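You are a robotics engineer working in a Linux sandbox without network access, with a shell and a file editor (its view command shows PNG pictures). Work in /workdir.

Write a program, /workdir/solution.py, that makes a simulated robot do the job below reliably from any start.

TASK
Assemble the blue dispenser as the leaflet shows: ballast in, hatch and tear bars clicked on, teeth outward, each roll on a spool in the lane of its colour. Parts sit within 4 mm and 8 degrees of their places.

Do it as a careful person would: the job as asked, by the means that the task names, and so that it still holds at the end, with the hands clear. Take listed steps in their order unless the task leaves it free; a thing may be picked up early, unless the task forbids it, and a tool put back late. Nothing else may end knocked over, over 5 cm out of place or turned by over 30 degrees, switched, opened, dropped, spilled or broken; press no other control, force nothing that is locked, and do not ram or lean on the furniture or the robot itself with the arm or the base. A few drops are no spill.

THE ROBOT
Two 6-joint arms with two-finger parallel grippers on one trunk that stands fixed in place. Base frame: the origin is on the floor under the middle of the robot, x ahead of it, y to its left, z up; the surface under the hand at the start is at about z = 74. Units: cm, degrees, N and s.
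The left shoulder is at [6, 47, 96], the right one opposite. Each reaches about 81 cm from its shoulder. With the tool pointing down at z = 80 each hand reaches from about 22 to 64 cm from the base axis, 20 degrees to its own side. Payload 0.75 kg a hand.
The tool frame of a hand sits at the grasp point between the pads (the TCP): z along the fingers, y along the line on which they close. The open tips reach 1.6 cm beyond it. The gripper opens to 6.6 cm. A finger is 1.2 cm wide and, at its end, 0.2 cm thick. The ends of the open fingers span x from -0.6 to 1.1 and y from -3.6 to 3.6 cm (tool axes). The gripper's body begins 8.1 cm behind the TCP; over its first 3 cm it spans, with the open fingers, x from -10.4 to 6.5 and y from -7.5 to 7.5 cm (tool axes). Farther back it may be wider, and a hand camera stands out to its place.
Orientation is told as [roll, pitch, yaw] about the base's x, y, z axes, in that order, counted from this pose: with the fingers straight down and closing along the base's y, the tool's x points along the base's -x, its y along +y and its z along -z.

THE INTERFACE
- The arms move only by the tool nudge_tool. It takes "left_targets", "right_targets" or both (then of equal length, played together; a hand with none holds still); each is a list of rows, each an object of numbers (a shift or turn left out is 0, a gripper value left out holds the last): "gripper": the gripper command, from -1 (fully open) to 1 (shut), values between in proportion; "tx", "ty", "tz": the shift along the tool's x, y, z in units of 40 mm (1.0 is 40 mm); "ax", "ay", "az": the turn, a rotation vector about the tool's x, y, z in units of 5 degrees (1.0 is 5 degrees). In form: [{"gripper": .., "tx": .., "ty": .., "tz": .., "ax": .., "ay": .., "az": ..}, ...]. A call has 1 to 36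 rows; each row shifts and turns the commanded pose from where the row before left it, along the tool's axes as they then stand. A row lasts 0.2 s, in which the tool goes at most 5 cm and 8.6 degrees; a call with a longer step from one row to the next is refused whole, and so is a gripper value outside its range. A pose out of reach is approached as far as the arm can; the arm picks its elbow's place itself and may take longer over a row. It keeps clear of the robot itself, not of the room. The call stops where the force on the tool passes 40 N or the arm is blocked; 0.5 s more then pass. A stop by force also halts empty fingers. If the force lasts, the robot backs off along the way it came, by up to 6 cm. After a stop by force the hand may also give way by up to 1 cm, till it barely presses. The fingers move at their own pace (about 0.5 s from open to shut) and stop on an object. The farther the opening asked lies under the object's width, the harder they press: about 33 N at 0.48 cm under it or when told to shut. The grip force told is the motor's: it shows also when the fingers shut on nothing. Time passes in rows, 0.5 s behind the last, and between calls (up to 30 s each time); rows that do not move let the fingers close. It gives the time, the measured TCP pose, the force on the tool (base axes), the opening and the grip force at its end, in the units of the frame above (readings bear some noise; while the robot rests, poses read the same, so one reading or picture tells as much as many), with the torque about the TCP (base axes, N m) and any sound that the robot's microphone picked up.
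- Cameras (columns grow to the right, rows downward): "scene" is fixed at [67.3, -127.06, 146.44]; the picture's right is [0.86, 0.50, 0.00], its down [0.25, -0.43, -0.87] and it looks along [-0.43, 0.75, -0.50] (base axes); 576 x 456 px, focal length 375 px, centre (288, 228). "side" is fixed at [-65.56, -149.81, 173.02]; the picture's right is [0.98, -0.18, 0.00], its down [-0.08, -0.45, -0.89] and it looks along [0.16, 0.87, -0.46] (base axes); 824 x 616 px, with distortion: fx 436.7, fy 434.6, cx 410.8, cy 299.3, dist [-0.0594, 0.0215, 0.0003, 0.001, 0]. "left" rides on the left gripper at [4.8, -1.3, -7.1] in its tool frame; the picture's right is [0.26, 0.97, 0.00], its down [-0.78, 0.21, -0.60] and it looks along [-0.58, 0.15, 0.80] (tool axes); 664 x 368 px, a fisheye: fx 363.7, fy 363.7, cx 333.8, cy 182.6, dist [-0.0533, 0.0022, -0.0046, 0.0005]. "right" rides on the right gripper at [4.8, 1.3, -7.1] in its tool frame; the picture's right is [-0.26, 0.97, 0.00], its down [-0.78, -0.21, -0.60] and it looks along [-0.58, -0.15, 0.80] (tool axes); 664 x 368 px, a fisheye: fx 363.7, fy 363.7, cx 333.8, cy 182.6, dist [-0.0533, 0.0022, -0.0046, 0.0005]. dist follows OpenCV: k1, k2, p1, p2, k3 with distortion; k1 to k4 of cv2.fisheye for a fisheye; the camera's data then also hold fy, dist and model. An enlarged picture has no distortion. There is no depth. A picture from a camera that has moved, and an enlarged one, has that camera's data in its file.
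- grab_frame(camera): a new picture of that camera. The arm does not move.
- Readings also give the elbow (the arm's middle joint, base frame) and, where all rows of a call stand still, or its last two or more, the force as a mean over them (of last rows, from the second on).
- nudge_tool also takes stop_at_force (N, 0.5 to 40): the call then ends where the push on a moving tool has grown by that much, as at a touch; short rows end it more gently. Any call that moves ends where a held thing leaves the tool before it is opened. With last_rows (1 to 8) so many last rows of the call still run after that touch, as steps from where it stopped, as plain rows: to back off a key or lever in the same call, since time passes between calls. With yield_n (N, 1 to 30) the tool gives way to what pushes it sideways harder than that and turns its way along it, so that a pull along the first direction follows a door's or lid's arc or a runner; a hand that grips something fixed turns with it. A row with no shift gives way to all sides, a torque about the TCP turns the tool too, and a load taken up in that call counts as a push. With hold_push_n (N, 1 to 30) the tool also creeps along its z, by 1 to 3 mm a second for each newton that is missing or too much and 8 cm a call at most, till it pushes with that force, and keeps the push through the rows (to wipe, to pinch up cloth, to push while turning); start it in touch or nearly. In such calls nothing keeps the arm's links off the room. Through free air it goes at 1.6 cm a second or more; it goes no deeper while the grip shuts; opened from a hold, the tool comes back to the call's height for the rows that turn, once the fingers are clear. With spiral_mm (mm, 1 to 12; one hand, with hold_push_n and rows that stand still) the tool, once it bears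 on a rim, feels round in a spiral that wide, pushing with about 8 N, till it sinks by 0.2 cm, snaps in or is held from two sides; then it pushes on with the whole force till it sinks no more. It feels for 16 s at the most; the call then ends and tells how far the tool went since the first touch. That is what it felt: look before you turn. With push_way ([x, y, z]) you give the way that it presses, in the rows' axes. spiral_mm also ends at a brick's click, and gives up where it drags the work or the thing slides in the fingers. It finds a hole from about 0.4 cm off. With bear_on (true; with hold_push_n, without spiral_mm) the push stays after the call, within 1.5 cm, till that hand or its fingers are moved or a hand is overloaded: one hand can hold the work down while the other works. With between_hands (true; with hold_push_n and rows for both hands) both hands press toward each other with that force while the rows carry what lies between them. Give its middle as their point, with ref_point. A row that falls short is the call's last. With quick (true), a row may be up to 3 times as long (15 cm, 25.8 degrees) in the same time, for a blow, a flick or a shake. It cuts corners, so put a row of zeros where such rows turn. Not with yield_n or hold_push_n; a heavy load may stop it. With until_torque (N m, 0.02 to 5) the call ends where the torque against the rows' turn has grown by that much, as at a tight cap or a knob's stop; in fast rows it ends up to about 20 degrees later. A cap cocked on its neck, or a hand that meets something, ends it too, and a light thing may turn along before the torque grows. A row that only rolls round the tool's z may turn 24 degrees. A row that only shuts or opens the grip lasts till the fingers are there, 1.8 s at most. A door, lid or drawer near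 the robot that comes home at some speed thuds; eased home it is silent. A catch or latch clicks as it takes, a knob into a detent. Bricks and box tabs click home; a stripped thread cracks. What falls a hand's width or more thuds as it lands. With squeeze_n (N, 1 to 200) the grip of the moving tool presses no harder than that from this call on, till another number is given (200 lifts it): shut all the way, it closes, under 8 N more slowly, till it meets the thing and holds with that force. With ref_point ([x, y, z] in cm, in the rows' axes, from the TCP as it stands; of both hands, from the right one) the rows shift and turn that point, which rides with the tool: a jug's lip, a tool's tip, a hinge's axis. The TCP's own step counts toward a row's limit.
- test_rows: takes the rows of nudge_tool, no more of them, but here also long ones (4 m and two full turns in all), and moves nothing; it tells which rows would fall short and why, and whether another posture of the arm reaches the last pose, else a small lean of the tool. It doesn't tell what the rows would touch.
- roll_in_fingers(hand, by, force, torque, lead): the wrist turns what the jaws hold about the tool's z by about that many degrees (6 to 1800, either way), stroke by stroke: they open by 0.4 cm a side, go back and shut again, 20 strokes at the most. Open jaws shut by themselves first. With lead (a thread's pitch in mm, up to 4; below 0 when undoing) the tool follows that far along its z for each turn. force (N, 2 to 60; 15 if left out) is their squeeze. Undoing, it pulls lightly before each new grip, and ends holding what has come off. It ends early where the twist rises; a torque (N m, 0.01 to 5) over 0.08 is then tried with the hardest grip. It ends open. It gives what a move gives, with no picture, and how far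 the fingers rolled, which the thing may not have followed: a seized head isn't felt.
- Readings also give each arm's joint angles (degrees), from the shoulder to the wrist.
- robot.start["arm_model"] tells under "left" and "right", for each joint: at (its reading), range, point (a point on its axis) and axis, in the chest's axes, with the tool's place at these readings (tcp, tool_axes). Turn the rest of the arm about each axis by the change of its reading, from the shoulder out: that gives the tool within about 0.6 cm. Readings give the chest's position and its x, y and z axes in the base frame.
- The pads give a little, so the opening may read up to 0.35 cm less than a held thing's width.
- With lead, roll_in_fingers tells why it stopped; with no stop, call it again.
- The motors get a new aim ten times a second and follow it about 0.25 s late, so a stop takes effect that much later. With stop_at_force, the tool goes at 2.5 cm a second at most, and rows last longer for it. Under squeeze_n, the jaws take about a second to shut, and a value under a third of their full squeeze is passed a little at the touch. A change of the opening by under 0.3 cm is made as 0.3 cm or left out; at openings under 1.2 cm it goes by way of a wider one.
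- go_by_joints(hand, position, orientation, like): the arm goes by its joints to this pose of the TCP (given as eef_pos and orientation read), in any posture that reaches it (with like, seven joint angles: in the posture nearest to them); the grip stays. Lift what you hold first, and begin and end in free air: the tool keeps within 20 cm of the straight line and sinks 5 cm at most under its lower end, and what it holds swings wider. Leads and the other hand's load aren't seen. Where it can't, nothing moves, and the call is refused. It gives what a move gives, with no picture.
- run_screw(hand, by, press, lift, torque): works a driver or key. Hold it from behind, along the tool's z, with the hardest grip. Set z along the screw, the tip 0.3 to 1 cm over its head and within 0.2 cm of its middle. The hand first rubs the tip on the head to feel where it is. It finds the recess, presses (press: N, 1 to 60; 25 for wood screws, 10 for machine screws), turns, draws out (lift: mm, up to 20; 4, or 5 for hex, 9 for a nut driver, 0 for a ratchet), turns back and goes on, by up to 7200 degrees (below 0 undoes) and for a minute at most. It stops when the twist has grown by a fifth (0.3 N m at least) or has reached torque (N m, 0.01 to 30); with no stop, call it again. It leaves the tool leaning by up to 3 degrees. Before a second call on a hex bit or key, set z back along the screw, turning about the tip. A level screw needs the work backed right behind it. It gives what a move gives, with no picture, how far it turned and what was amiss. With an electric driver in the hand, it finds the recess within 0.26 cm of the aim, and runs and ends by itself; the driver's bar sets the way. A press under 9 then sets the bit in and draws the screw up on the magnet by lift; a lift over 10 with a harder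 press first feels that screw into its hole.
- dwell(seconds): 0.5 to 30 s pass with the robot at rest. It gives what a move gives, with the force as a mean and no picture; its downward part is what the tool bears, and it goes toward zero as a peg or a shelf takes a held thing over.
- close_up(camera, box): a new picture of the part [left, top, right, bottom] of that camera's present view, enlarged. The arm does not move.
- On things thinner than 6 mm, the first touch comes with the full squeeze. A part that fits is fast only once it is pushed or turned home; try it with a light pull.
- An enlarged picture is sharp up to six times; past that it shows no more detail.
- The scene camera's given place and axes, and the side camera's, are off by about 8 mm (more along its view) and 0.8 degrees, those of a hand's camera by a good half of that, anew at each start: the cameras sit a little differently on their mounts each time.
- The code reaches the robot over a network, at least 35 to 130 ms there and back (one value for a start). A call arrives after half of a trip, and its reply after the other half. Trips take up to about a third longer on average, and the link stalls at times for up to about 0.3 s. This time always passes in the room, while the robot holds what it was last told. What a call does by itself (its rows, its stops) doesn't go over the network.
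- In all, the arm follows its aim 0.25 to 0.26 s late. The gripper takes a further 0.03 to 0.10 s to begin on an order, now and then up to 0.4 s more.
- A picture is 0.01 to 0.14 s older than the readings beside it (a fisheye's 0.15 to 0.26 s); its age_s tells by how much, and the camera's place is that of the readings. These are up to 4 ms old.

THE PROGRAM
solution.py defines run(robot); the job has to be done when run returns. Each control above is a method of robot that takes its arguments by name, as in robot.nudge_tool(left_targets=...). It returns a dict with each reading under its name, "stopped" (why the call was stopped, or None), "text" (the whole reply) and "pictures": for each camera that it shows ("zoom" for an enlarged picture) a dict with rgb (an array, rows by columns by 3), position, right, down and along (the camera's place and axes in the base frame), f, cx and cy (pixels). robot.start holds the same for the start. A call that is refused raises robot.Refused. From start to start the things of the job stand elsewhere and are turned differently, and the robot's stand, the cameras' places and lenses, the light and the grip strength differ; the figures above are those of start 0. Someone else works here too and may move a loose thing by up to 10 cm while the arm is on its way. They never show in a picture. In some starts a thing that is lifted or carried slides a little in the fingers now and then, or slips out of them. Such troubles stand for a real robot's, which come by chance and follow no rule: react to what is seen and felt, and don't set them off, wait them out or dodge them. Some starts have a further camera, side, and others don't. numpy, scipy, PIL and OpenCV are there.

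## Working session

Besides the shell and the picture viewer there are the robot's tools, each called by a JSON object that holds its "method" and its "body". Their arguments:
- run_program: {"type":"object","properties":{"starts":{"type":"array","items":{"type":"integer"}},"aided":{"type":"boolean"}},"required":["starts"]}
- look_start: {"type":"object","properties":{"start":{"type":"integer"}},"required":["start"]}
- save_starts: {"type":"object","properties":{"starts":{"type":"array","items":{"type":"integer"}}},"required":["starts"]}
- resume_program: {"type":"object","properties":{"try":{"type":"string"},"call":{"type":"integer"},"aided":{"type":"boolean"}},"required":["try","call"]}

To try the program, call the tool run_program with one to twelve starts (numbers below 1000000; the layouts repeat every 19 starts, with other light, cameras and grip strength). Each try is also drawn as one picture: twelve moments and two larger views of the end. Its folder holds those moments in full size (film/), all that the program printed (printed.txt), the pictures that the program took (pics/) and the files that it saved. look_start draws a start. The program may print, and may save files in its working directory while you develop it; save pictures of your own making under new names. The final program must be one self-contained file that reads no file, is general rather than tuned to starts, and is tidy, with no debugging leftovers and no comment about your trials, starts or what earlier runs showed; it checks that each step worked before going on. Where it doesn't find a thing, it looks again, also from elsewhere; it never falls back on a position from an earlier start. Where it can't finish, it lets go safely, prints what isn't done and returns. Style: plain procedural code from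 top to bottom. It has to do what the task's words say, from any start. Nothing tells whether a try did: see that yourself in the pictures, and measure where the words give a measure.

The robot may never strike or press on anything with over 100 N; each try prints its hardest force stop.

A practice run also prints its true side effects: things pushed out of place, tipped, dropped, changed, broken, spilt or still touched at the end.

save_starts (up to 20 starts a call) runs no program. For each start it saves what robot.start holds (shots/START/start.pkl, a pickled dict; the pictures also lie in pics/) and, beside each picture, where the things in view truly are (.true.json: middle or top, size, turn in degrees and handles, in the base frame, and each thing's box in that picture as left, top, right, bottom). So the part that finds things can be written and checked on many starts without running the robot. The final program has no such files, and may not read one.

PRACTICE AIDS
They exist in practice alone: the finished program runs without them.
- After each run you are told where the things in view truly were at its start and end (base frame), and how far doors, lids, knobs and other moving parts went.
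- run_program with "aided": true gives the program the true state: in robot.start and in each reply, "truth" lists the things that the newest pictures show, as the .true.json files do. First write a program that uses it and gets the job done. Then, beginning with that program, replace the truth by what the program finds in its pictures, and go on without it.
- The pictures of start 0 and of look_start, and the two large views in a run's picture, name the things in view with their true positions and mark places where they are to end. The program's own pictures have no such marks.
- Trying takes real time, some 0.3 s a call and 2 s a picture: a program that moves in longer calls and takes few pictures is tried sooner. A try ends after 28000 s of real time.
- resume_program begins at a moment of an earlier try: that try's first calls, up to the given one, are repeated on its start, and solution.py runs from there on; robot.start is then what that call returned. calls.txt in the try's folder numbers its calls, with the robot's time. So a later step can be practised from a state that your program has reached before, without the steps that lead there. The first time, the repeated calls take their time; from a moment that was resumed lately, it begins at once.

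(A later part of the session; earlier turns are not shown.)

```bash
cd /workdir && cat src/c_room.py src/d_calib.py src/e_look.py
```

```text
# ---------------------------------------------------------------- what stands on the table, and ways round it

CELL, CORNER, GRID = 0.5, np.array([0.0, -95.0]), (230, 360)
PLAN = CORNER + CELL * np.moveaxis(np.indices(GRID), 0, -1)     # the place of each cell
BULK = {"body": [(8.9, -10.75, -2.3, 3.8), (7.5, -10.75, -8.0, 8.2), (8.9, -2.4, -0.7, 6.8), (8.9, -0.7, 9.0, 9.2),
                 (8.9, 9.0, 10.75, 7.4)],
        "ballast": [(4.9, -1.4, 1.4, 2.1)], "hatch": [(5.4, -1.9, 1.9, 1.8)], "bar": [(1.7, -1.0, 1.0, 1.1)],
        "board": [(3.6, -14.0, 14.0, 1.2)]}
ROUND = {"roll": (5.4, 1.5), "spool": (3.75, 1.5), "reel": (5.4, 1.5)}


def lattice(x0, x1, y0, y1, z0, z1, step=2.0):
    sides = [np.linspace(a, b, 1 + int(np.ceil((b - a) / step))) for a, b in ((x0, x1), (y0, y1), (z0, z1))]
    return [p for p in itertools.product(*sides) if any(v in (side[0], side[-1]) for v, side in zip(p, sides))]


GRIPPER = np.array(lattice(-2.2, 2.4, -7.2, 7.2, -10.2, -7.8) + lattice(3.5, 6.4, -2.6, 2.6, -9.2, -6.6)
                   + lattice(-10.5, -5, -2.2, 2.2, -13.3, -8.9) + lattice(-2.6, 2.6, -2.4, 2.4, -21, -11, 2.6))


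def cells(points):
    return np.clip(np.round((np.asarray(points)[..., :2] - CORNER) / CELL).astype(int), 0, np.array(GRID) - 1)


def hulls(thing):
    """Corner points of the blocks that a thing fills, in its own frame."""
    if thing["kind"] in ROUND:
        drums = [ROUND[thing["kind"]]] + [(0.4, 2.2)] * (thing["kind"] != "roll")
        return [circle(radius, -half, 16) + circle(radius, half, 16) for radius, half in drums]
    return [box(-half, half, y0, y1, 0, top) for half, y0, y1, top in BULK[thing["kind"]]]


def outline(thing):
    return np.vstack([apply(where(thing), corners) for corners in hulls(thing)])


def known(*kinds):
    return [thing for thing in STATE["things"] if thing["kind"] in kinds]


def standing(*without):
    """The things that no hand holds, but for these."""
    return [thing for thing in STATE["things"] if not thing.get("hand") and not any(thing is other for other in without)]


def footprint(points):
    return cv2.fillConvexPoly(np.zeros(GRID, np.uint8), cv2.convexHull(cells(points)[:, ::-1].astype(np.int32)), 1) > 0


def widened(image, margin):
    size = 2 * int(round(margin / CELL)) + 1
    return cv2.dilate(image.astype(np.float32), cv2.getStructuringElement(cv2.MORPH_ELLIPSE, (size, size))).astype(image.dtype)


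def heights(margin, things=None):
    """How high the room is filled over each cell of the table, widened by a margin."""
    result = STATE["clutter"]
    for thing in standing() if things is None else things:
        for corners in hulls(thing):
            points = apply(thing["T"], corners)
            result = np.maximum(result, footprint(points) * points[:, 2].max())
    return widened(result, margin)


def hand_points(opening, load=None):
    """Points over the gripper, the fingers and a held thing, in the tool frame."""
    corners = np.array(fingers(opening, 1.0)).reshape(2, 2, 4, 3)
    rims = np.concatenate([corners, (corners[:, :, [0, 1]] + corners[:, :, [2, 3]]) / 2], axis=2)
    points = [GRIPPER] + [(rims[:, 0] + back * (rims[:, 1] - rims[:, 0])).reshape(-1, 3)
                          for back in (0, 0.4, 0.8, 1.3, 1.9, 2.6, 3.4, 4.2, 5, 6, 7, 8)]
    if load is not None:
        points += [apply(load["in_hand"], corners) for corners in hulls(load)]
    return np.vstack(points)


def arm_points(hand, q, points):
    """The hand's points in the room, and those of the forearm's underside."""
    offset = ARM[hand]["calibration"][0]
    T, places = forward(hand, q + offset)[:2]
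    forearm = np.linspace(places[2], places[4], 8)
    return np.vstack([apply(T, points), forearm - (0, 0, 4), forearm + (0, 0, 2)])


def headroom(points, ground):
    return (points[:, 2] - ground[tuple(cells(points).T)]).min()


def route(hand, start, goal, opening):
    """Joint readings from start to goal that keep clear of the room and the other arm, or None."""
    own = hand_points(opening, ARM[hand]["holds"])
    other = ARM[OTHER[hand]]
    neighbour = cKDTree(arm_points(OTHER[hand], other["q"], hand_points(other["opening"], other["holds"])))
    ground = heights(2.0)

    def room(q):
        points = arm_points(hand, q, own)
        return min(headroom(points, ground), neighbour.query(points, distance_upper_bound=9)[0].min() - 2)

    def rising(q):
        """The way straight up from q until the hand is over everything near it."""
        T, path = true_pose(hand, q), [q]
        while headroom(arm_points(hand, path[-1], own), ground) < 2.5 and len(path) < 12 \
                and strain(hand, lifted(T, len(path))) < np.inf:
            path.append(joints_for(hand, lifted(T, len(path))))
        return path

    def raised(q, height):
        T = true_pose(hand, q)
        inward = np.r_[(SHOULDER[hand] - T[:3, 3])[:2], 0]
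        options = [pose(inward / norm(inward) * pull + (0, 0, height)) @ T for pull in (0, 1, 2, 3.5, 6, 9)]
        return next((joints_for(hand, option) for option in options if strain(hand, option) < np.inf), q)

    leaving, arriving = rising(start), rising(goal)[::-1]
    start, goal = leaving[-1], arriving[0]
    first, last = room(start) - 0.3, room(goal) - 0.3
    ways = [[]] + [[raised(start, up), raised(goal, over)] for up, over in ((3, 3), (7, 7), (12, 4), (4, 12), (13, 13), (19, 19))]
    for lean, height in itertools.product(((0, 80), (-20, 95), (10, 60)), (6, 12)):
        ways.append([raised(start, height)] + [np.r_[q[0], lean, q[3], 90, q[5]] for q in (start, goal)] + [raised(goal, height)])
    for aside in STATE["random"].normal(size=(150, 2, 6)) * np.linspace(6, 24, 150)[:, None, None]:
        ways.append(list((aside + (start, goal)).clip(JOINT_MIN + 8, JOINT_MAX - 8)))
    best = (-1.5, None)
    for way in ways:
        stops = [start] + way + [goal]
        path = [q for a, b in zip(stops, stops[1:]) for q in joint_line(hand, a, b)]
        spares = (room(q) - min(3.5, first + np.abs(q - start).max() / 8, last + np.abs(q - goal).max() / 8) for q in path)
        spares = list(itertools.takewhile(lambda spare: spare > best[0] + 0.3, spares))
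        if len(spares) == len(path):
            best = (min(spares), leaving[1:] + path + arriving)
        if best[0] > -0.4:
            break
    return best[1]


def travel(hand, T, opening=None):
    """Brings the fingers to T through free air."""
    arm, goal = ARM[hand], joints_for(hand, T)
    for _ in range(3):
        path = route(hand, arm["q"], goal, max(arm["opening"], opening or 0))
        if path is None:
            raise Trouble("there is no free way for the %s arm" % hand)
        far = np.abs(path[-1] - path[max(0, len(path) - 5)]) > 1
        if not follow(hand, path, opening):
            arm["command"] = np.where(far, arm["q"] + SAG + arm["side"] * SLACK / 2, arm["command"])
            return
    raise Trouble("the %s arm is held up on its way" % hand)


def park(hand):
    T = pose((29, np.sign(SHOULDER[hand][1]) * 42, 98), DOWN)
    if gap(tool(hand), T)[0] > 5:
        travel(hand, T)


# ---------------------------------------------------------------- the hand cameras and the joints' offsets

FLEX = np.array([0, 0, 0, 0.5, 0.35, 0])     # degrees per N m of gravity torque
FREE = (5, 5, 5, 10, 10, 10)


def wake_up(robot):
    """Reads the start and finds each camera's place on its hand from the fingers in its picture."""
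    STATE.clear()
    STATE.update(robot=robot, things=[], sightings=[], snapped=False, random=np.random.default_rng(0), tabletop=np.zeros(GRID, bool),
                 clutter=TABLE + np.where(PLAN[..., 0] < 60, 10.0, 27.0))
    for hand in HANDS:
        ARM[hand] = dict(calibration=np.array([np.zeros(6), FLEX, np.zeros(6)]), holds=None)
    take_readings(robot.start)
    for hand in HANDS:
        arm, lens = ARM[hand], robot.start["pictures"][hand]
        arm["command"], arm["side"] = arm["q"].copy(), np.zeros(6)
        camera = pose(lens["position"], np.array([lens["right"], lens["down"], lens["along"]]).T)
        arm["mount"] = from_six(to_six(inv(read_pose(robot.start, hand)) @ camera))
        arm["lens"] = dict(lens, rgb=lens["rgb"][..., :0])
        find_fingers(hand, lens)


def find_fingers(hand, lens):
    arm = ARM[hand]
    picture = dict(prepared(hand, lens), screens=[])
    model = shape(fingers(arm["opening"], 3.6), step=0.08)
    model = thinned(model, model["points"][:, 2] > -1.9)
    guesses = [pose((0, 0, depth), turn("z", roll)) @ inv(arm["mount"])
               for depth in np.arange(-1.8, 1.9, 0.3) for roll in np.arange(-1.8, 1.9, 0.6)]
    quality, T = best_fit(fit(model, picture, T, (5, 5, 5, 0.25, 0.25, 0.25)) for T in search(model, picture, guesses, 60, 2)[:20])
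    if quality > 0.5:
        arm["mount"] = inv(T)


def sight_body(picture, guesses):
    """Looks for the body near these poses of the room and notes the sighting; gives its pose in the room, or None."""
    camera = true_pose(picture["hand"], picture["q"]) @ ARM[picture["hand"]]["mount"]
    leans = from_six(np.array(list(itertools.product([0], [0], (3.5, 5, 6.5), range(-8, 9, 4), range(-8, 9, 4), (-3, 0, 3)))))
    for upright in search(MODELS["body"], picture, inv(camera) @ np.array(guesses), 130, 5)[:4]:
        for T in [upright] + search(MODELS["body"], picture, upright @ leans @ pose((0, 0, -5)), 30, 4)[:3]:
            for reaches in ((16, 14, 10, 10), (10, 7, 7, 5, 5, 3, 3)):
                quality, T = fit(MODELS["body"], picture, T, FREE, reaches)
            if quality > 0.68:
                STATE["sightings"].append((picture["hand"], picture["q"], T))
                return camera @ T
    return None


def calibrate(body):
    """Fits both arms' joint offsets and the body's place to all sightings of the body."""
    prior = np.array([np.zeros(6), FLEX, np.zeros(6)])
    spread = np.array([[1.5, 0.5, 0.5, 4, 2.5, 4], [0, 0.02, 0.08, 0.25, 0.2, 0], [0.05, 0.05, 0.08, 0.2, 0.2, 0]])

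    def unpack(x):
        return body["T"] @ flat(*x[:3], z=0), dict(zip(HANDS, prior + spread * x[3:].reshape(2, 3, 6)))

    def misses(x):
        place, calibration = unpack(x)
        rows = [to_six(inv(true_pose(hand, q, calibration[hand])) @ place @ inv(ARM[hand]["mount"] @ T))
                for hand, q, T in STATE["sightings"]]
        return np.r_[np.ravel(np.array(rows) / [0.04, 0.04, 0.04, 0.12, 0.12, 0.12]), x[3:]]

    result = least_squares(misses, np.zeros(39), max_nfev=5)
    result = least_squares(misses, result.x, loss="cauchy", f_scale=3, max_nfev=6)
    body["T"], calibration = unpack(result.x)
    for hand in HANDS:
        ARM[hand]["calibration"] = calibration[hand]


def on_plan(picture, image, height):
    """An image as it lies over the table's cells at that height, and which cells it shows."""
    points = apply(inv(picture["camera"]), np.dstack([PLAN, np.full(GRID, height)]).reshape(-1, 3))
    at = project(picture, points).astype(np.float32).reshape(*GRID, 2)
    return cv2.remap(image, at[..., 0], at[..., 1], cv2.INTER_LINEAR), in_sight(picture, points).reshape(GRID)


def viewpoints(hand, point, distance, slant=0, fuss=1.0):
    """Yields tool poses from which the hand's camera has a free view of a point, the easiest first."""
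    arm, ground = ARM[hand], heights(2.5)
    angles = STATE["random"].uniform((-180, 0, -180), (180, 60, 180), (4000, 3))
    axes = Rotation.from_euler("ZYZ", angles, degrees=True).as_matrix() @ DOWN
    rays = axes @ arm["mount"][:3, :3] @ (0, -0.15, 0.99)
    poses = pose(np.asarray(point) - distance * rays - axes @ arm["mount"][:3, 3], axes)
    effort = np.nan_to_num(norm(backward(hand, poses) - arm["q"], axis=1)) / 120
    costs = strain(hand, poses) + fuss * (effort + ((np.degrees(np.arccos(-rays[:, 2].clip(-1, 1))) - slant) / 12) ** 2)
    own, walls = hand_points(arm["opening"], arm["holds"]), heights(0.0)
    for i in np.argsort(costs)[:np.sum(costs < 25)]:
        line = point - np.linspace(0.4, 1, 12)[:, None] * distance * rays[i]
        if headroom(apply(poses[i], own), ground) > 3.5 and headroom(line, walls) > 0:
            yield poses[i]


def go_and_see(hand, point, distance, slant=0):
    """Points the hand's camera at a point; tells whether it could."""
    park(OTHER[hand])
    for T in itertools.islice(viewpoints(hand, point, distance, slant), 12):
        if route(hand, ARM[hand]["q"], joints_for(hand, T), ARM[hand]["opening"]):
            travel(hand, T)
            return True
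    return False


def look_at(point, size=7, slant=15):
    """An enlarged picture of a place on the table, from whichever hand gets a view of it."""
    for hand in sorted(HANDS, key=lambda hand: (bool(ARM[hand]["holds"]), norm(SHOULDER[hand] - point))):
        if go_and_see(hand, point, 24, slant) or go_and_see(hand, point, 34, slant):
            return close_view(hand, point + circle(size, 0, 12))
    raise Trouble("no camera gets a view of a place on the table")


def find_body():
    """Looks over the table for a large blue thing, then closely for its turn."""
    for x, y in ((48, -4), (50, -26), (48, 16), (38, -12), (62, -12), (62, 8), (48, -42)):
        hand = "right" if y < 0 else "left"
        if not go_and_see(hand, (x, y, TABLE), 42):
            continue
        picture = wide_view(hand)
        rgb, shown = on_plan(picture, picture["rgb"].astype(np.float32), TABLE + 5)
        blue = ndimage.gaussian_filter(shown * (rgb[..., 2] > 1.4 * rgb[..., 0] + 8).astype(float), 6 / CELL)
        middle = np.r_[PLAN[np.unravel_index(blue.argmax(), GRID)], TABLE + 4]
        if blue.max() > 0.3 and go_and_see(hand, middle, 32, 20):
            picture = close_view(hand, middle + box(-13, 13, -13, 13, -4, 4))
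            T = sight_body(picture, [flat(*middle[:2], yaw) for yaw in range(0, 360, 4)])
            if T is not None:
                return dict(kind="body", T=flat(*apply(T, (0, 0, 4))[:2], heading(T[:3, 0]), TABLE + 0.13))
    raise Trouble("the dispenser was not found")


def learn_arms(body):
    """Sights the body from unlike postures of both arms, and fits the joints' offsets to what was seen."""
    pictures = []
    for hand in HANDS:
        park(OTHER[hand])
        middle = apply(body["T"], (0, 0, 4))
        poses = [T for far in (23, 27, 31) for T in itertools.islice(viewpoints(hand, middle, far, 25, 0.1), 120)]
        joints = backward(hand, np.array(poses)) / (8, 15, 20, 25, 12, 50)
        chosen = [0]
        while len(chosen) < 7:
            chosen.append(norm(joints[:, None] - joints[chosen], axis=2).min(1).argmax())
        for i in sorted(chosen, key=lambda i: joints[i, 5]):
            if route(hand, ARM[hand]["q"], joints_for(hand, poses[i]), OPEN):
                travel(hand, poses[i])
                pictures.append(close_view(hand, outline(body)))
    for turns in (range(-12, 13, 3), range(-21, 22, 3), range(-4, 5, 2)):
        guesses = [body["T"] @ flat(0, 0, yaw, z) for yaw in turns for z in (-1, 1)]
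        pictures = [picture for picture in pictures if sight_body(picture, guesses) is None]
        calibrate(body)
    if min(sum(sighting[0] == hand for sighting in STATE["sightings"]) for hand in HANDS) < 4:
        raise Trouble("the dispenser could not be seen well enough")


# ---------------------------------------------------------------- close looks at known things

ON_TOP = np.array([0.5, 0.5, 0.12, 0.4, 0.4, 5])     # how far a thing may be from where it is expected
UNSETTLED = np.array([0.3, 0.3, 0.3, 4, 4, 4])
TUMBLED = np.array([0.5, 0.5, 0.9, 9, 9, 6])
IN_HAND = np.array([0.3, 0.06, 0.3, 2, 6, 2])        # this one in the axes of the fingertips
SURE = 0.45                                          # the least share of matching edges in a fit that can be trusted


def screened(picture, things):
    """The picture, knowing that these things hide what lies behind them."""
    screens = [(inv(where(thing)) @ picture["camera"], MODELS[thing["kind"]]["planes"]) for thing in things]
    return dict(picture, screens=picture["screens"] + screens)


def among_others(picture, thing):
    """The picture, knowing what may stand before a thing."""
    line = np.linspace(picture["camera"][:3, 3], where(thing)[:3, 3], 8)
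    return screened(picture, [other for other in STATE["things"] if other is not thing and other["kind"] != "board"
                              and norm(line - where(other)[:3, 3], axis=1).min() < 16])


def refine(kind, T, picture, spread, frame=None):
    """Fits a thing that may have gone from T by about spread, along and about the axes of a frame.
    Returns the match and its pose."""
    model, to_camera = MODELS[kind], inv(picture["camera"])
    T, frame = to_camera @ T, to_camera @ (pose(T[:3, 3]) if frame is None else frame)
    reaches = (12, 9, 7, 5, 4, 3, 4) if picture["f"] / norm(T[:3, 3]) > 20 else (4, 3, 3, 2)
    starts = [*explore(model, picture, T, spread, frame)[:5:2], np.zeros(6)]
    fits = [fit(model, picture, T, spread, reaches, frame, six) for six in starts]
    quality, found = max(fits, key=lambda pair: pair[0] - 0.012 * norm(to_six(inv(frame) @ pair[1] @ inv(T) @ frame) / spread) ** 2)
    return quality, picture["camera"] @ found


def move(thing, T):
    """Notes a standing thing's new place; the parts that sit in the body go with it."""
    thing["T"] = T if thing.get("fallen") else slid(thing["T"], T)
    for part in STATE["things"] if thing["kind"] == "body" else ():
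        if "seat" in part:
            part["T"] = thing["T"] @ part["seat"]


def see_standing(thing, picture):
    """The pose of a standing thing as this picture shows it."""
    kind, picture, spread = thing["kind"], among_others(picture, thing), UNSETTLED if thing.get("fallen") else ON_TOP
    guesses = [thing["T"]] + [turned(thing["T"], 180)] * (kind == "bar" and not thing.get("fallen"))
    fits = [refine(kind, T, picture, spread) for T in guesses]
    if best_fit(fits)[0] < SURE + 0.2:
        fits += [refine(kind, T, picture, spread * (2.5, 2.5, 1, 1, 1, 2.5)) for T in guesses]
    quality, T = best_fit(fits)
    if quality < SURE:
        if kind != "body":
            forget(thing)
        raise Trouble("the %s is not where it was" % kind)
    move(thing, T)
    return T


def squared(thing):
    """How a held thing lies in the tool frame when the pads bear flat on it."""
    T, hold = thing["in_hand"], thing["hold"]
    line = T[:3, hold["axis"]]
    T = pose(TIP, Rotation.align_vectors([(0, np.sign(line[1]), 0)], [line])[0].as_matrix()) @ pose(-TIP) @ T
    return pose((0, -apply(T, hold["point"])[1], 0)) @ T


def held_shape(thing):
    return "pinched " * (thing["kind"] in ("roll", "reel") and thing["hold"]["axis"] == 1) + thing["kind"]


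def see_held(thing, picture=None):
    """Measures how a thing lies in the fingers, between which it may have slid or swung."""
    hand, kind = thing["hand"], held_shape(thing)
    picture, tips = among_others(picture or close_view(hand, outline(thing)), thing), tool(hand) @ pose(TIP)
    fits = [refine(kind, where(thing), picture, UNSETTLED, tips)] if thing["hold"]["rough"] else []
    thing["in_hand"] = squared(thing)
    fits.append(refine(kind, where(thing), picture, IN_HAND, tips))
    for swing in (0, 20, -20, 45, -45, 70, -70):
        if best_fit(fits)[0] < SURE + (0.2 if abs(swing) < 30 else 0):
            T = tips @ pose(axes=turn("y", swing)) @ inv(tips) @ where(thing)
            fits.append(refine(kind, T, picture, 2 * IN_HAND, tips))
    quality, T = best_fit(fits)
    if quality < SURE - 0.1:
        raise Trouble("the %s cannot be made out in the fingers" % kind)
    thing["in_hand"] = inv(tool(hand)) @ T
```

```bash
cd /workdir && cat src/f_survey.py src/g_plan.py
```

```text
# ---------------------------------------------------------------- finding things on the table

FINE, LEVELS, FIELD = 0.2, np.arange(0, 4.6, 0.5), np.array([330, 500])
WANTED = {"roll": 3, "spool": 3, "board": 1, "hatch": 1, "ballast": 1, "bar": 3}
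RESTS = {"roll": [pose((0, 0, 1.5))], "spool": [pose((0, 0, 2.2)), pose((0, 0, 2.7))], "board": [pose()],
         "hatch": [pose()], "ballast": [pose()], "bar": [pose()]}


def take_survey(places, distance=40):
    pictures = []
    for hand in HANDS[::-1]:
        for x, y in places:
            if (y > 0) == (hand == "left") and go_and_see(hand, (x, y, TABLE), distance):
                pictures.append(wide_view(hand))
    return pictures


def whole_table():
    rows = [[(x, known("body")[0]["T"][1, 3] + y) for x in (34, 51, 68)] for y in (32, 15, -4, -22, -40)]
    return [place for i, row in enumerate(rows) for place in row[::(-1) ** i]]


def bare_table(pictures):
    """For each cell, the share of the pictures that show the table's own warm colour there."""
    near = norm(PLAN - known("body")[0]["T"][:2, 3], axis=2) < 32
    votes, views = np.zeros(GRID), np.zeros(GRID)
    for hand in {picture["hand"] for picture in pictures}:
        plans = [on_plan(picture, np.log(picture["rgb"] + np.float32(8)), TABLE) for picture in pictures if picture["hand"] == hand]
        sample = np.vstack([colours[shown & near] for colours, shown in plans])
        usual = ARM[hand].setdefault("table", np.median(sample[sample[:, 0] - sample[:, 2] > 0.05], axis=0))
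        for colours, shown in plans:
            red, green, blue = np.moveaxis(colours, 2, 0)
            least = np.where((usual[0] > np.log(235)) & (red > np.log(260)), 0.03, 0.6 * (usual[0] - usual[2]))
            votes += shown * ((red - blue > least) & (np.abs(2 * green - red - blue) < 0.35) & (red > usual[0] - 0.55))
            views += shown
    return votes / np.maximum(views, 1)


def map_clutter(bare):
    """Takes what is neither bare table nor a known thing for a heap that rises from its rim."""
    table = widened(~widened(bare < 0.3, 2), 2)
    within = np.maximum.accumulate(table, axis=0) & np.maximum.accumulate(table[:, ::-1], axis=1)[:, ::-1]
    things = np.any([footprint(outline(thing)) for thing in standing()], axis=0)
    odd = ndimage.binary_opening(bare < np.select([widened(things, 1.5), widened(things, 7)], [0, 0.3], 0.65))
    behind = np.maximum.accumulate(~widened(~(odd & within), 2.5), axis=0)
    unknown = odd & (within | behind) & (PLAN[..., 0] > 33) | (PLAN[..., 0] > 88)
    heap = ndimage.distance_transform_edt(~widened(~widened(unknown, 2.5), 2.5)) * CELL
    STATE["clutter"] = TABLE + np.where(PLAN[..., 0] < 18.5, 9.5, np.minimum(2.5 * (heap > 0) + 1.5 * heap, 27))
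    patches = ndimage.label(ndimage.binary_opening(bare > 0.8, iterations=2) | widened(things, 2))[0]
    top = ndimage.binary_fill_holes(patches == patches[tuple(cells(known("body")[0]["T"][:3, 3]))])
    STATE["tabletop"] |= ~widened(~top, 2.5) | footprint(np.vstack([outline(thing) for thing in standing()]))


def edge_volume(pictures, corner):
    """Edges that the pictures agree on, at each height over the table; an edge's angle is twice its normal's."""
    coarse = corner + FINE * (np.moveaxis(np.indices(FIELD // 5), 0, -1) * 5 + 2)
    edges, views = np.zeros((len(LEVELS), *FIELD), np.complex64), np.zeros((len(LEVELS), *FIELD), np.float32)
    for picture, (i, level) in itertools.product(pictures, enumerate(LEVELS)):
        points = apply(inv(picture["camera"]), np.c_[coarse.reshape(-1, 2), np.full(coarse[..., 0].size, TABLE + level)])
        shown = ndimage.binary_erosion(in_sight(picture, points).reshape(FIELD // 5)).repeat(5, 0).repeat(5, 1)
        at = cv2.resize(project(picture, points).astype(np.float32).reshape(coarse.shape), None, fx=5, fy=5)
        image = cv2.remap(picture["smooth"], at, None, cv2.INTER_LINEAR)
        slope = np.sum(np.square(cv2.Sobel(image, cv2.CV_32F, 0, 1) + 1j * cv2.Sobel(image, cv2.CV_32F, 1, 0)), axis=2)
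        edges[i] += shown * slope / (np.abs(slope) + 12)
        views[i] += shown
    return ndimage.gaussian_filter(edges / np.maximum(views, 2), (0, 0.8, 0.8))


def likely_places(kind, edges, corner, count, bonus):
    """The poses at which a kind of thing best fits the edges, each with its score."""
    model = MODELS[kind].get("from_afar", MODELS[kind])
    step = 360 if kind in ROUND else min(40 / norm(model["points"], axis=1).max(), 15)
    padded = np.pad(edges, ((0, 0), (80, 80), (80, 80)))
    in_hole = np.zeros(FIELD + 160)
    for spool in known("spool", "reel") if kind == "board" else ():
        cv2.circle(in_hole, np.round((spool["T"][:2, 3] - corner) / FINE + 80).astype(int)[::-1].tolist(), 2, 0.1, -1)
    poses, best, which = [], np.zeros(FIELD), np.zeros(FIELD, int)
    for rest in RESTS[kind]:
        seen = thinned(model, ~hidden(model["planes"], model["points"], apply(inv(rest), (0, 0, 60))))
        seen = thinned(seen, np.random.default_rng(0).permutation(len(seen["points"]))[:120])
        for yaw in np.arange(0, 360 if kind == "bar" else 180, step):
            T = flat(0, 0, yaw, 0) @ rest
            points, ways = apply(T, seen["points"]), seen["ways"] @ T[:3, :3].T
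            spots = np.round(points[:, [2, 0, 1]] / (0.5, FINE, FINE) + (0, 80, 80)).astype(int).clip(0, (len(LEVELS) - 1, 160, 160))
            normals = (-np.square(ways[:, 0] - 1j * ways[:, 1]) / len(ways)).astype(np.complex64)
            score = sum(padded[i, u:u + FIELD[0], v:v + FIELD[1]] * normal for (i, u, v), normal in zip(spots, normals)).real + bonus
            for u, v in np.round(np.outer(HOLES, T[:2, 1]) / FINE + 80).astype(int):
                score += in_hole[u:u + FIELD[0], v:v + FIELD[1]]
            best, which = np.maximum(best, score), np.where(score > best, len(poses), which)
            poses.append(T)
    peaks = np.argwhere((best == ndimage.maximum_filter(best, 15)) & (best > 0.1))
    peaks = peaks[np.argsort(-best[tuple(peaks.T)])[:count]]
    return [(best[tuple(peak)], flat(*(corner + FINE * peak), 0) @ poses[which[tuple(peak)]]) for peak in peaks]


def best_views(thing, pictures):
    """The pictures that show most of a thing, the nearest first."""
    shares = [in_sight(picture, apply(inv(picture["camera"]), outline(thing))).mean() for picture in pictures]
    ranks = [norm(picture["camera"][:3, 3] - thing["T"][:3, 3]) - 100 * share for picture, share in zip(pictures, shares)]
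    return [pictures[i] for i in np.argsort(ranks)[:3] if shares[i] >= 0.5]


def colour_at(points, pictures):
    """Red and blue against green at points of the room."""
    samples = []
    for picture in pictures:
        local = apply(inv(picture["camera"]), points)
        pixels = project(picture, local)[in_sight(picture, local)].round().astype(int)
        samples.append(np.log(picture["rgb"][pixels[:, 1], pixels[:, 0]] + 8.0))
    red, green, blue = np.median(np.vstack(samples), axis=0)
    return np.array([red - green, blue - green])


def read_lane_colours(pictures):
    body = known("body")[0]
    pictures = [screened(picture, [body]) for picture in pictures]
    STATE["lane colours"] = [colour_at(apply(body["T"], [(x + along, -2.82, 3.85) for along in np.linspace(-1, 1, 9)]), pictures)
                             for x in LANES]


def missing(kind):
    return max(0, WANTED[kind] - len(known(kind, "reel") if kind in ROUND else known(kind)))


def add(thing, pictures):
    if thing["kind"] == "roll":
        thing["colour"] = colour_at(apply(thing["T"], circle(4.75, 1.5)), best_views(thing, pictures) or pictures)
    STATE["things"].append(thing)


def recognise(pictures, bare):
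    """Adds the things that the job needs and that are not known yet, as far as the pictures show them."""
    corner = np.array([18, known("body")[0]["T"][1, 3] - 54])
    edges = edge_volume(pictures, corner)
    field = tuple(np.moveaxis(cells(corner + FINE * np.moveaxis(np.indices(FIELD), 0, -1)), -1, 0))
    for kind in filter(missing, WANTED):
        others = [thing for thing in standing() if thing["kind"] != "board" and not (kind == "spool" and thing["kind"] == "roll")]
        taken = widened(np.any([footprint(outline(thing)) for thing in others], axis=0), 0.5)
        blank = taken if kind in ROUND else taken | widened(~widened(bare > 0.3, 3.5), 4)
        islands = (ndimage.gaussian_filter(bare, 4) - ndimage.gaussian_filter(bare, 1)) * ~blank * (kind == "bar") / 3
        views = [screened(picture, others) for picture in pictures]
        found = []
        for score, T in likely_places(kind, edges * ~blank[field], corner, missing(kind) + 3, islands[field]):
            thing = dict(kind=kind, T=T)
            fits = [refine(kind, T, picture, ON_TOP) for picture in best_views(thing, views)]
            if fits:
                move(thing, best_fit(fits)[1])
                own = footprint(outline(thing))
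                ring = widened(own, 2) & ~widened(own, 1) & ~taken
                apart = 0.5 if kind in ("roll", "board") else (np.sum(bare[ring] > 0.3) + 1) / (ring.sum() + 2) - np.mean(bare[own] > 0.3)
                found.append((score + np.mean([quality for quality, _ in fits]) + apart / 2, len(found), thing))
        for score, _, thing in sorted(found, reverse=True):
            alone = all(norm((thing["T"] - other["T"])[:2, 3]) > 2.5 for other in known(kind))
            if alone and missing(kind) and score > (1.0 if kind == "board" else 1.15):
                add(thing, views)


def ways_to_lie(kind):
    """Poses in which a thing that has fallen may lie on the table or on something low."""
    leans = [turn("x", angle) for angle in ((0, 14, 28, 90) if kind in ROUND else range(0, 360, 30))]
    result = []
    for axes in leans + [turn("y", 90), turn("y", -90)] * (kind == "bar"):
        corners = np.vstack(hulls(dict(kind=kind))) @ axes.T
        result += [flat(0, 0, yaw, height) @ pose(-np.r_[corners.mean(0)[:2], corners[:, 2].min()], axes)
                   for yaw in range(0, 360, 10) for height in ((0, 1.2) if kind in ROUND else (0,))]
    return np.array(result)


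def inspect(kind, place):
    """Looks closely from two sides for a thing that may lie any way up near a place, and adds it if it is there."""
    pictures, fits = [], [(0.0, None)]
    for slant in (0, 35):
        picture = screened(look_at(np.r_[place, TABLE + 1], 10, slant), [thing for thing in STATE["things"] if thing["kind"] != "board"])
        guesses = inv(picture["camera"]) @ flat(*place, 0) @ ways_to_lie(kind)
        scale = picture["f"] / guesses[0, 2, 3]
        shrink = int(1 + scale * np.ptp(MODELS[kind]["points"][:, 0]) / 55)
        guesses = [picture["camera"] @ T for T in search(MODELS[kind], picture, guesses, 7 * scale, shrink)]
        guesses = [T for T in guesses if all(gap(T, where(twin))[0] > 2 for twin in known(kind, "reel"))][:6]
        guesses += [where(roll) for roll in known("roll") if kind == "spool" and norm(where(roll)[:2, 3] - place) < 5]
        fits += [refine(kind, T, picture, TUMBLED) for T in guesses]
        if best_fit(fits)[0] < SURE:
            return
        place = best_fit(fits)[1][:2, 3]
        pictures.append(picture)
    quality, T = best_fit((np.mean([refine(kind, T, picture, UNSETTLED / 2)[0] for picture in pictures]), T)
                          for quality, T in fits if quality >= SURE)
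    if quality > SURE + 0.05:
        T = T @ pose(axes=turn("x", 180 * (kind in ROUND and T[2, 2] < 0)))
        rests = [flat(*T[:2, 3], heading(T[:3, 0])) @ rest for rest in RESTS[kind]]
        rest = min(rests, key=lambda rest: gap(rest, T)[0])
        fallen = gap(rest, T)[0] > 0.4 or tipped(T) > 5
        add(dict(kind=kind, T=T if fallen else rest, fallen=fallen), pictures)


def odd_places(bare):
    """Places on the table where something lies that is not known, beginning where a thing was last lost."""
    unexplained = STATE["tabletop"] & (bare < 0.6) & ~widened(np.any([footprint(outline(thing)) for thing in standing()], axis=0), 1.5)
    amount = ndimage.gaussian_filter(unexplained.astype(float), 2 / CELL)
    lost = STATE.get("lost at", known("body")[0]["T"][:2, 3])
    places = sorted(PLAN[(amount == ndimage.maximum_filter(amount, 17)) & (amount > 0.03)], key=lambda place: norm(place - lost))
    return [lost] + places[:6]


def holes():
    return [board["T"] @ pose((0, y, 2.7)) for board in known("board") for y in HOLES]


def in_hole(spool):
    return not (spool.get("hand") or spool.get("fallen")) and spool["T"][2, 3] > TABLE + 2.5


def still_there(thing, pictures):
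    fits = [refine(thing["kind"], thing["T"], among_others(picture, thing), ON_TOP) for picture in best_views(thing, pictures)]
    return not fits or best_fit(fits)[0] >= SURE


def take_stock(pictures):
    """Brings the list of things and the map of the table up to date."""
    body = known("body")[0]
    if not still_there(body, pictures):
        move(body, find_body()["T"])
    if "lane colours" not in STATE:
        read_lane_colours(pictures)
    for thing in standing(body):
        if "seat" not in thing and not still_there(thing, pictures):
            forget(thing)
    bare, sure = bare_table(pictures), list(STATE["things"])
    recognise(pictures, bare)
    map_clutter(bare)
    for thing in standing(*sure):
        if "lost at" in STATE and thing["kind"] != "board":
            STATE["things"] = [other for other in STATE["things"] if other is not thing]
            inspect(thing["kind"], thing["T"][:2, 3])
    for place, kind in itertools.product(odd_places(bare), WANTED):
        if missing(kind) and kind != "board":
            inspect(kind, place)
    for spool in known("spool"):
        if not spool.get("fallen"):
            spool["T"][2, 3] = TABLE + (2.7 if any(norm((hole - spool["T"])[:2, 3]) < 2 for hole in holes()) else 2.2)
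    map_clutter(bare)


# ---------------------------------------------------------------- choosing grasps

TILTS = (0, 14, -14, 26, -26, 36, -36, 44, -44, 50, -50)
# Where the fingertips go, the axis along which they close, the width there, the opening to come with, a cost.
PINCHES = {"ballast": [((0, 0, 1.4), 1, 1.15, 2.4, 0), ((0, 0, 1.35), 0, 4.95, OPEN, 5)],
           "hatch": [((0, 0, 0.92), 1, 1.15, 3.0, 0), ((0, 0, 0.92), 0, 4.25, 6.0, 5)],
           "bar": [((0, 0, 0.3), 0, 3.35, 5.0, 0), ((0, -0.3, 0.35), 1, 2.0, 3.8, 20)],
           "spool": [((0, 0, 0.5), 1, 1.6, 3.2, 0)],
           "roll": [((0, 4.615, 0.4), 1, 1.5, 3.4, 0)], "reel": [((0, 4.355, 0.42), 1, 1.9, 3.4, 0)]}
FINGERTIPS = ((0, 0, 0), 1, 0, 0, 0)
ROUGH_PINCHES = {"ballast": [((x, 0, 0.6), *across, 0) for x in (-3.7, 3.7) for across in ((1, 2.75, 4.6), (2, 1.15, 2.8))]
                 + [((0, 0, 1.65), 1, 1.15, 3.0, 0), ((0, 0, 1.65), 0, 4.95, OPEN, 0)],
                 "hatch": [((x, 0, 0.55), 1, 3.7, 5.4, 0) for x in (-4.2, 4.2)] + [((x, 0, 0.37), 2, 0.7, 2.2, 0) for x in (-3.8, 3.8)]
                 + [((0, 0, 1.25), 1, 1.15, 3.0, 0), ((0, 0, 1.25), 0, 4.25, 6.0, 0)],
                 "bar": [((0, 0, 0.55), 0, 3.35, 4.5, 0), ((0, -0.25, 0.6), 1, 2.0, 3.4, 0), ((0, 0, 0.55), 2, 1.1, 2.6, 0)],
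                 "spool": [((0, 0, 0.85), 1, 1.6, 3.2, 0), ((0, 2.9, 0), 2, 3.0, 5.0, 0)],
                 "roll": [((0, 4.615, 0.7), 1, 1.5, 3.4, 0), ((0, 4.3, 0), 2, 3.0, 5.0, 0)],
                 "reel": [((0, 4.355, 0.75), 1, 2.0, 3.4, 0), ((0, 3.3, 0), 2, 3.0, 5.4, 0)]}


def grasp(pinch, tip, axes, cost, out, rough=False):
    """A way to hold a thing, in the thing's frame: G is the tool's pose, out the way by which it comes and goes."""
    return dict(zip(("point", "axis", "width", "opening"), pinch), G=pose(tip - axes @ TIP, axes), cost=pinch[4] + cost,
                out=np.array(out), rough=rough)


def backed(hold, distance):
    return pose(distance * hold["out"]) @ hold["G"]


def grasps_from_above(kind):
    """Grasps for a thing that stands upright; each may lean about the line on which the fingers close."""
    result = []
    for pinch, tilt, flip in itertools.product(PINCHES[kind], TILTS, (0, 180)):
        axes = turn("z", 90 * (pinch[1] == 0) + flip) @ DOWN @ turn("y", tilt)
        tip = pinch[0] + np.r_[0.55 * (kind in ("roll", "reel")) * axes[:2, 2], 0.5 * abs(axes[2, 0])]
        hard_to_measure = kind == "bar" and 0 < tilt < 45
        result.append(grasp(pinch, tip, axes, (tilt / 25) ** 2 + 2 * hard_to_measure, (0, 0, 1)))
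    return result


def pokes():
    """Ways to bring the shut fingertips down on the origin."""
    leans = [turn("z", yaw) @ DOWN @ turn("y", tilt) for yaw in range(0, 360, 20) for tilt in TILTS]
    return [grasp(FINGERTIPS, np.sign(axes[2, 0]) * axes[:, 0] / 2, axes, 10 * axes[2, 0] ** 2, (0, 0, 1)) for axes in leans]


def grasps_across_faces():
    """Grasps over both faces of a roll and the rim of its spool."""
    pinch = ((0, 3.15, 0), 2, 3.0, OPEN, 0)
    leans = [(turn("z", skew) @ turn("x", 90) @ turn("z", flip), (skew / 10) ** 2) for skew in (0, 12, -12, 24, -24) for flip in (0, 180)]
    return [grasp(pinch, pinch[0], axes, cost, -axes[:, 2]) for axes, cost in leans]


def rough_grasps(thing):
    """Grasps, some of them askew, that only serve to fetch a thing that has fallen over or lies in a tight place."""
    lying, result = thing["T"][:3, :3], []
    samples = STATE["random"].uniform((-1, -1, -52, -0.4), (1, 1, 52, 0.7), (1200, 4))
    for pinch, (skew, slant, tilt, depth), flip in itertools.product(ROUGH_PINCHES[thing["kind"]], samples, (0, 180)):
        line, skew, slant = lying[:, pinch[1]], skew * (16 if pinch[1] == 0 else 32), 24 * slant * abs(slant)
        rise = np.degrees(np.arcsin(line[2].clip(-1, 1))) + slant
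        overlap = 0.55 + depth + np.radians(0.3 * abs(tilt) - 0.5 * pinch[2] * abs(slant))
        if abs(rise) < 50 and overlap > 0.35:
            level = lying.T @ turn("z", heading(line) - 90 + skew) @ turn("x", rise)
            axes = level @ turn("z", flip) @ DOWN @ turn("y", tilt)
            cost = (tilt / 25) ** 2 + (skew / 12) ** 2 + (slant / 6) ** 2 + ((1.1 - overlap) / 0.25) ** 2
            result.append(grasp(pinch, pinch[0] - depth * level[:, 2], axes, cost, level[:, 2], True))
    return result


def alike(kind, T):
    """The poses in which a thing looks the same as at T."""
    angles = range(0, 360, 10) if kind in ROUND else (0,) if kind == "bar" else (0, 180)
    return np.array([T @ flat(0, 0, angle, 0) for angle in angles])


def distances(thing, points):
    """How near each point comes to a thing's solids; below zero inside."""
    local = apply(inv(thing["T"]), points)
    corners = np.vstack(hulls(thing))
    near = np.all((local > corners.min(0) - 2) & (local < corners.max(0) + 2), axis=1)
    result = np.full(len(points), 2.0)
    if near.any():
        result[near] = np.min([(local[near] @ own[:, :3].T + own[:, 3]).max(1) for own in MODELS[thing["kind"]]["planes"]], axis=0)
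    return result


def crowding(T, opening, things, ground):
    """How tight the room is round a hand at T; infinite where it would touch something."""
    own = hand_points(opening)
    points, margin = apply(T, own), 0.07 * (TIP[2] - own[:, 2])
    if headroom(points - np.outer(margin, (0, 0, 1)), ground) < 0.2:
        return np.inf
    room = min([1.0] + [(distances(thing, points) - margin).min() for thing in things])
    return np.inf if room < 0.08 else 0.3 / room - 0.3


def effort(hand, poses):
    """The strain of coming down to these poses from above."""
    return np.maximum(strain(hand, poses), strain(hand, lifted(poses, 4.5)))


def options_for(holds, poses, things, extra=None, hands=HANDS):
    """For each hand and grasp that works at one of a thing's poses: (cost, hand, grasp, the index of the pose)."""
    ground, result = heights(0.5, ()), []
    for hand, hold in itertools.product(hands, holds):
        opening = hold["opening"] if extra is None else min(OPEN, hold["width"] + extra)
        costs, best = effort(hand, poses @ hold["G"]) + hold["cost"] / 2, (np.inf,)
        for i in np.argsort(costs):
            if costs[i] >= best[0]:
                break
            cost = costs[i] + crowding(poses[i] @ hold["G"], opening, things, ground)
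            best = (cost, hand, hold, i) if cost < best[0] else best
        result += [best] * (len(best) > 1)
    return sorted(result, key=lambda option: option[0])


def free_spots(thing):
    """Poses in which a thing can be put down on the table, by place and turn."""
    free = STATE["tabletop"] & (heights(1.5, standing(thing)) <= TABLE)
    places = PLAN[::4, ::4][free[::4, ::4]]
    turns = np.array([flat(0, 0, yaw) @ RESTS[thing["kind"]][0] for yaw in range(0, 360, 15)])
    spots = pose(np.c_[places, np.zeros(len(places))])[:, None] @ turns
    corners = np.array(hulls(thing)[0])
    rim = np.vstack([(corners + np.roll(corners, shift, axis=0)) / 2 for shift in (0, 4)] + [corners / 2])
    points = np.moveaxis(spots[..., :2, :3] @ rim.T + spots[..., :2, 3:], -2, -1)
    return spots, free[tuple(np.moveaxis(cells(points), -1, 0))].all(-1)


def stopover(thing, picks, places):
    """Where to put a thing down between one of the picks and one of the grasps that can place it."""
    spots, free = free_spots(thing)
    things, ground, drop = standing(thing), heights(0.5, ()), 0.8 if thing.get("hand") else 0.2
    first, second = (np.array([np.where(free, cost + hold["cost"] / 2 + effort(hand, spots @ hold["G"]), np.inf)
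                               for cost, hand, hold, _ in options]) for options in (picks, places))
    then = np.broadcast_to(second.min(0).argmin(1)[:, None] if thing["kind"] in ROUND else np.arange(free.shape[1]), free.shape)
    near = widened(heights(0, things) > TABLE, 8)[tuple(cells(spots[:, 0, :2, 3]).T)]
    totals = first.min(0) + np.take_along_axis(second.min(0), then, 1) + 2 * near[:, None]
    totals += 0.03 * norm(spots[..., :2, 3] - (32, 0), axis=-1)
    best = (np.inf, None, None)
    for i, j in zip(*np.unravel_index(np.argsort(totals, axis=None)[:600], totals.shape)):
        if totals[i, j] >= best[0]:
            break
        pick, place = picks[first[:, i, j].argmin()], places[second[:, i, then[i, j]].argmin()]
        cost = totals[i, j] + crowding(lifted(spots[i, j] @ pick[2]["G"], drop), pick[2]["opening"], things, ground) \
            + crowding(spots[i, then[i, j]] @ place[2]["G"], place[2]["opening"], things, ground)
        best = (cost, pick, spots[i, j]) if cost < best[0] else best
    return best


def held_grasp(thing):
    """The grasp in which a thing is held, as last measured."""
    return dict(thing["hold"], G=inv(thing["in_hand"]), cost=0)


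def either_way_up(T):
    return np.vstack([alike("roll", T), alike("roll", T @ pose(axes=turn("y", 180)))])


def partners(kind, given, offers):
    """Which of the offered (cost, grasp) leave room for a hand that holds on: (cost, turn of the thing, grasp)."""
    leaving = cKDTree(np.vstack([apply(backed(given, back), hand_points(opening))
                                 for back, opening in ((0, given["width"]), (0, given["opening"]), (2, given["opening"]))]))
    result = []
    for cost, hold in offers:
        own = hand_points(hold["opening"])
        for spin in either_way_up(np.eye(4)) if kind in ROUND else alike(kind, np.eye(4)):
            room = min((leaving.query(apply(spin @ backed(hold, back), own), distance_upper_bound=6)[0] + 0.15 * own[:, 2]).min()
                       for back in (0, 3, 6))
            if room > (1.0 if kind == "bar" else 1.4):
                result.append((cost + hold["cost"] / 2 + 2 / room, spin, hold))
    return result


def meeting(thing, pick, offers):
    """Where the other hand can take a thing over, in one of the offered (cost, grasp). Returns a cost and
    the thing's pose there, the turn of the thing to which the grasp applies, and the grasp."""
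    _, giver, given, _ = pick
    options, ground, reel = partners(thing["kind"], given, offers), heights(2.0), thing["kind"] == "reel"
    if not options:
        return np.inf, None
    angles = STATE["random"].uniform((-180, 90 * reel, -180), (180, 180 - 90 * reel, 180), (30000, 3))
    poses = pose(STATE["random"].uniform((26, -20, 82), (52, 20, 104), (30000, 3)),
                 Rotation.from_euler("ZYZ", angles, degrees=True).as_matrix())

    def awkward(hand, hold, at):
        cost = np.maximum(*(strain(hand, at @ backed(hold, back)) for back in (0, 6)))
        return cost + (reel and hold["axis"] == 2) * (np.arccos(at[..., 2, 1].clip(-1, 1)) / 0.6) ** 2

    def in_free_air(hand, T, points):
        return headroom(arm_points(hand, joints_for(hand, T), points), ground) > 3

    laden, empty = hand_points(OPEN, dict(thing, in_hand=inv(given["G"]))), hand_points(OPEN)
    off_table = widened(~STATE["tabletop"], 4)[tuple(cells(poses[:, :3, 3]).T)]
    giving = awkward(giver, given, poses) + (poses[:, 2, 3] - 82) / 6 + (poses[:, 1, 3] / 12) ** 2 + 4 * off_table
    best = [i for i in np.argsort(giving)[:1200] if giving[i] < np.inf and in_free_air(giver, poses[i] @ given["G"], laden)]
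    totals = np.array([cost + giving[best] + awkward(OTHER[giver], hold, poses[best] @ spin) for cost, spin, hold in options])
    for i, j in zip(*np.unravel_index(np.argsort(totals, axis=None)[:1000], totals.shape)) if best else ():
        T, (_, spin, hold) = poses[best[j]], options[i]
        if totals[i, j] < np.inf and in_free_air(OTHER[giver], T @ spin @ hold["G"], empty):
            return totals[i, j], (T, spin, hold)
    return np.inf, None


def cheapest(ways):
    return min(ways, key=lambda way: way[0], default=(np.inf, None, None, None))


def unlike(picks, count):
    """So many of the picks, the best first, that differ in their hand, pinch or lean."""
    result = []
    for pick in picks:
        if all(pick[1] != other[1] or np.any(np.array(gap(pick[2]["G"], other[2]["G"])) > (2, 30)) for other in result):
            result.append(pick)
    return result[:count]


def detours(thing, picks, holds, places, stuck):
    """Ways from the picks to a grasp that can place the thing, by way of the table or of the other hand.
    For a thing that is stuck, any spot will do where it can be taken properly."""
    ways, proper = [], [(45, hand, hold, None) for hand in HANDS for hold in holds[:18]] * stuck
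    if picks and thing["kind"] != "reel":
        cost, pick, spot = stopover(thing, picks[:20] + unlike(picks[20:], 20), places + proper)
        ways.append((cost + 8, pick, "put down", spot))
    for count, pick in enumerate(unlike(picks, 70)):
        if count >= 12 and cheapest(ways)[0] < 50:
            break
        direct = [(place[0], place[2]) for place in places if place[1] != pick[1]]
        for toll, offers in ((10, direct[:12]), (26 + places[0][0], [(0, hold) for hold in holds if hold["cost"] % 5 < 2.2])):
            toll += pick[0] + (0 if thing["kind"] in ("roll", "reel") else 20)
            if toll + 3 < cheapest(ways)[0]:
                cost, detail = meeting(thing, pick, offers)
                ways.append((toll + cost, pick, "pass", detail))
    return ways


def plan(thing, goals, extra, things):
    """A cost, the pick to begin with, and what to do once the thing is held: ("place", the index of a goal),
    ("put down", a spot on the table) or ("pass", a meeting with the other hand)."""
    kind, upright = thing["kind"], grasps_from_above(thing["kind"])
    holds = grasps_across_faces() if kind == "reel" else upright
    places = options_for(holds, goals, things, extra)
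    if not places:
        raise Trouble("no hand reaches the place of the %s" % kind)
    if thing.get("hand"):
        hold = held_grasp(thing)
        picks = [(0, thing["hand"], hold, None)]
        usable = [] if hold["rough"] or (kind == "reel" and hold["axis"] != 2) else [hold]
        ways = [(place[0] - 8, picks[0], "place", place[3]) for place in options_for(usable, goals, things, extra, [thing["hand"]])]
    else:
        poses = alike(kind, thing["T"])
        picks = options_for(upright, poses, things) if thing["T"][2, 2] > 0.85 else []
        ways = [(pick[0] + place[0], pick, "place", place[3]) for pick in picks for place in places
                if pick[1] == place[1] and pick[2] is place[2]]
    stuck = all(pick[2]["rough"] for pick in picks)
    if cheapest(ways)[0] > 14:
        ways += detours(thing, picks, holds, places, stuck)
    if cheapest(ways)[0] > 60 and not thing.get("hand"):
        ways += detours(thing, options_for(rough_grasps(thing), poses, things + [thing]), holds, places, stuck)
    return cheapest(ways)
```

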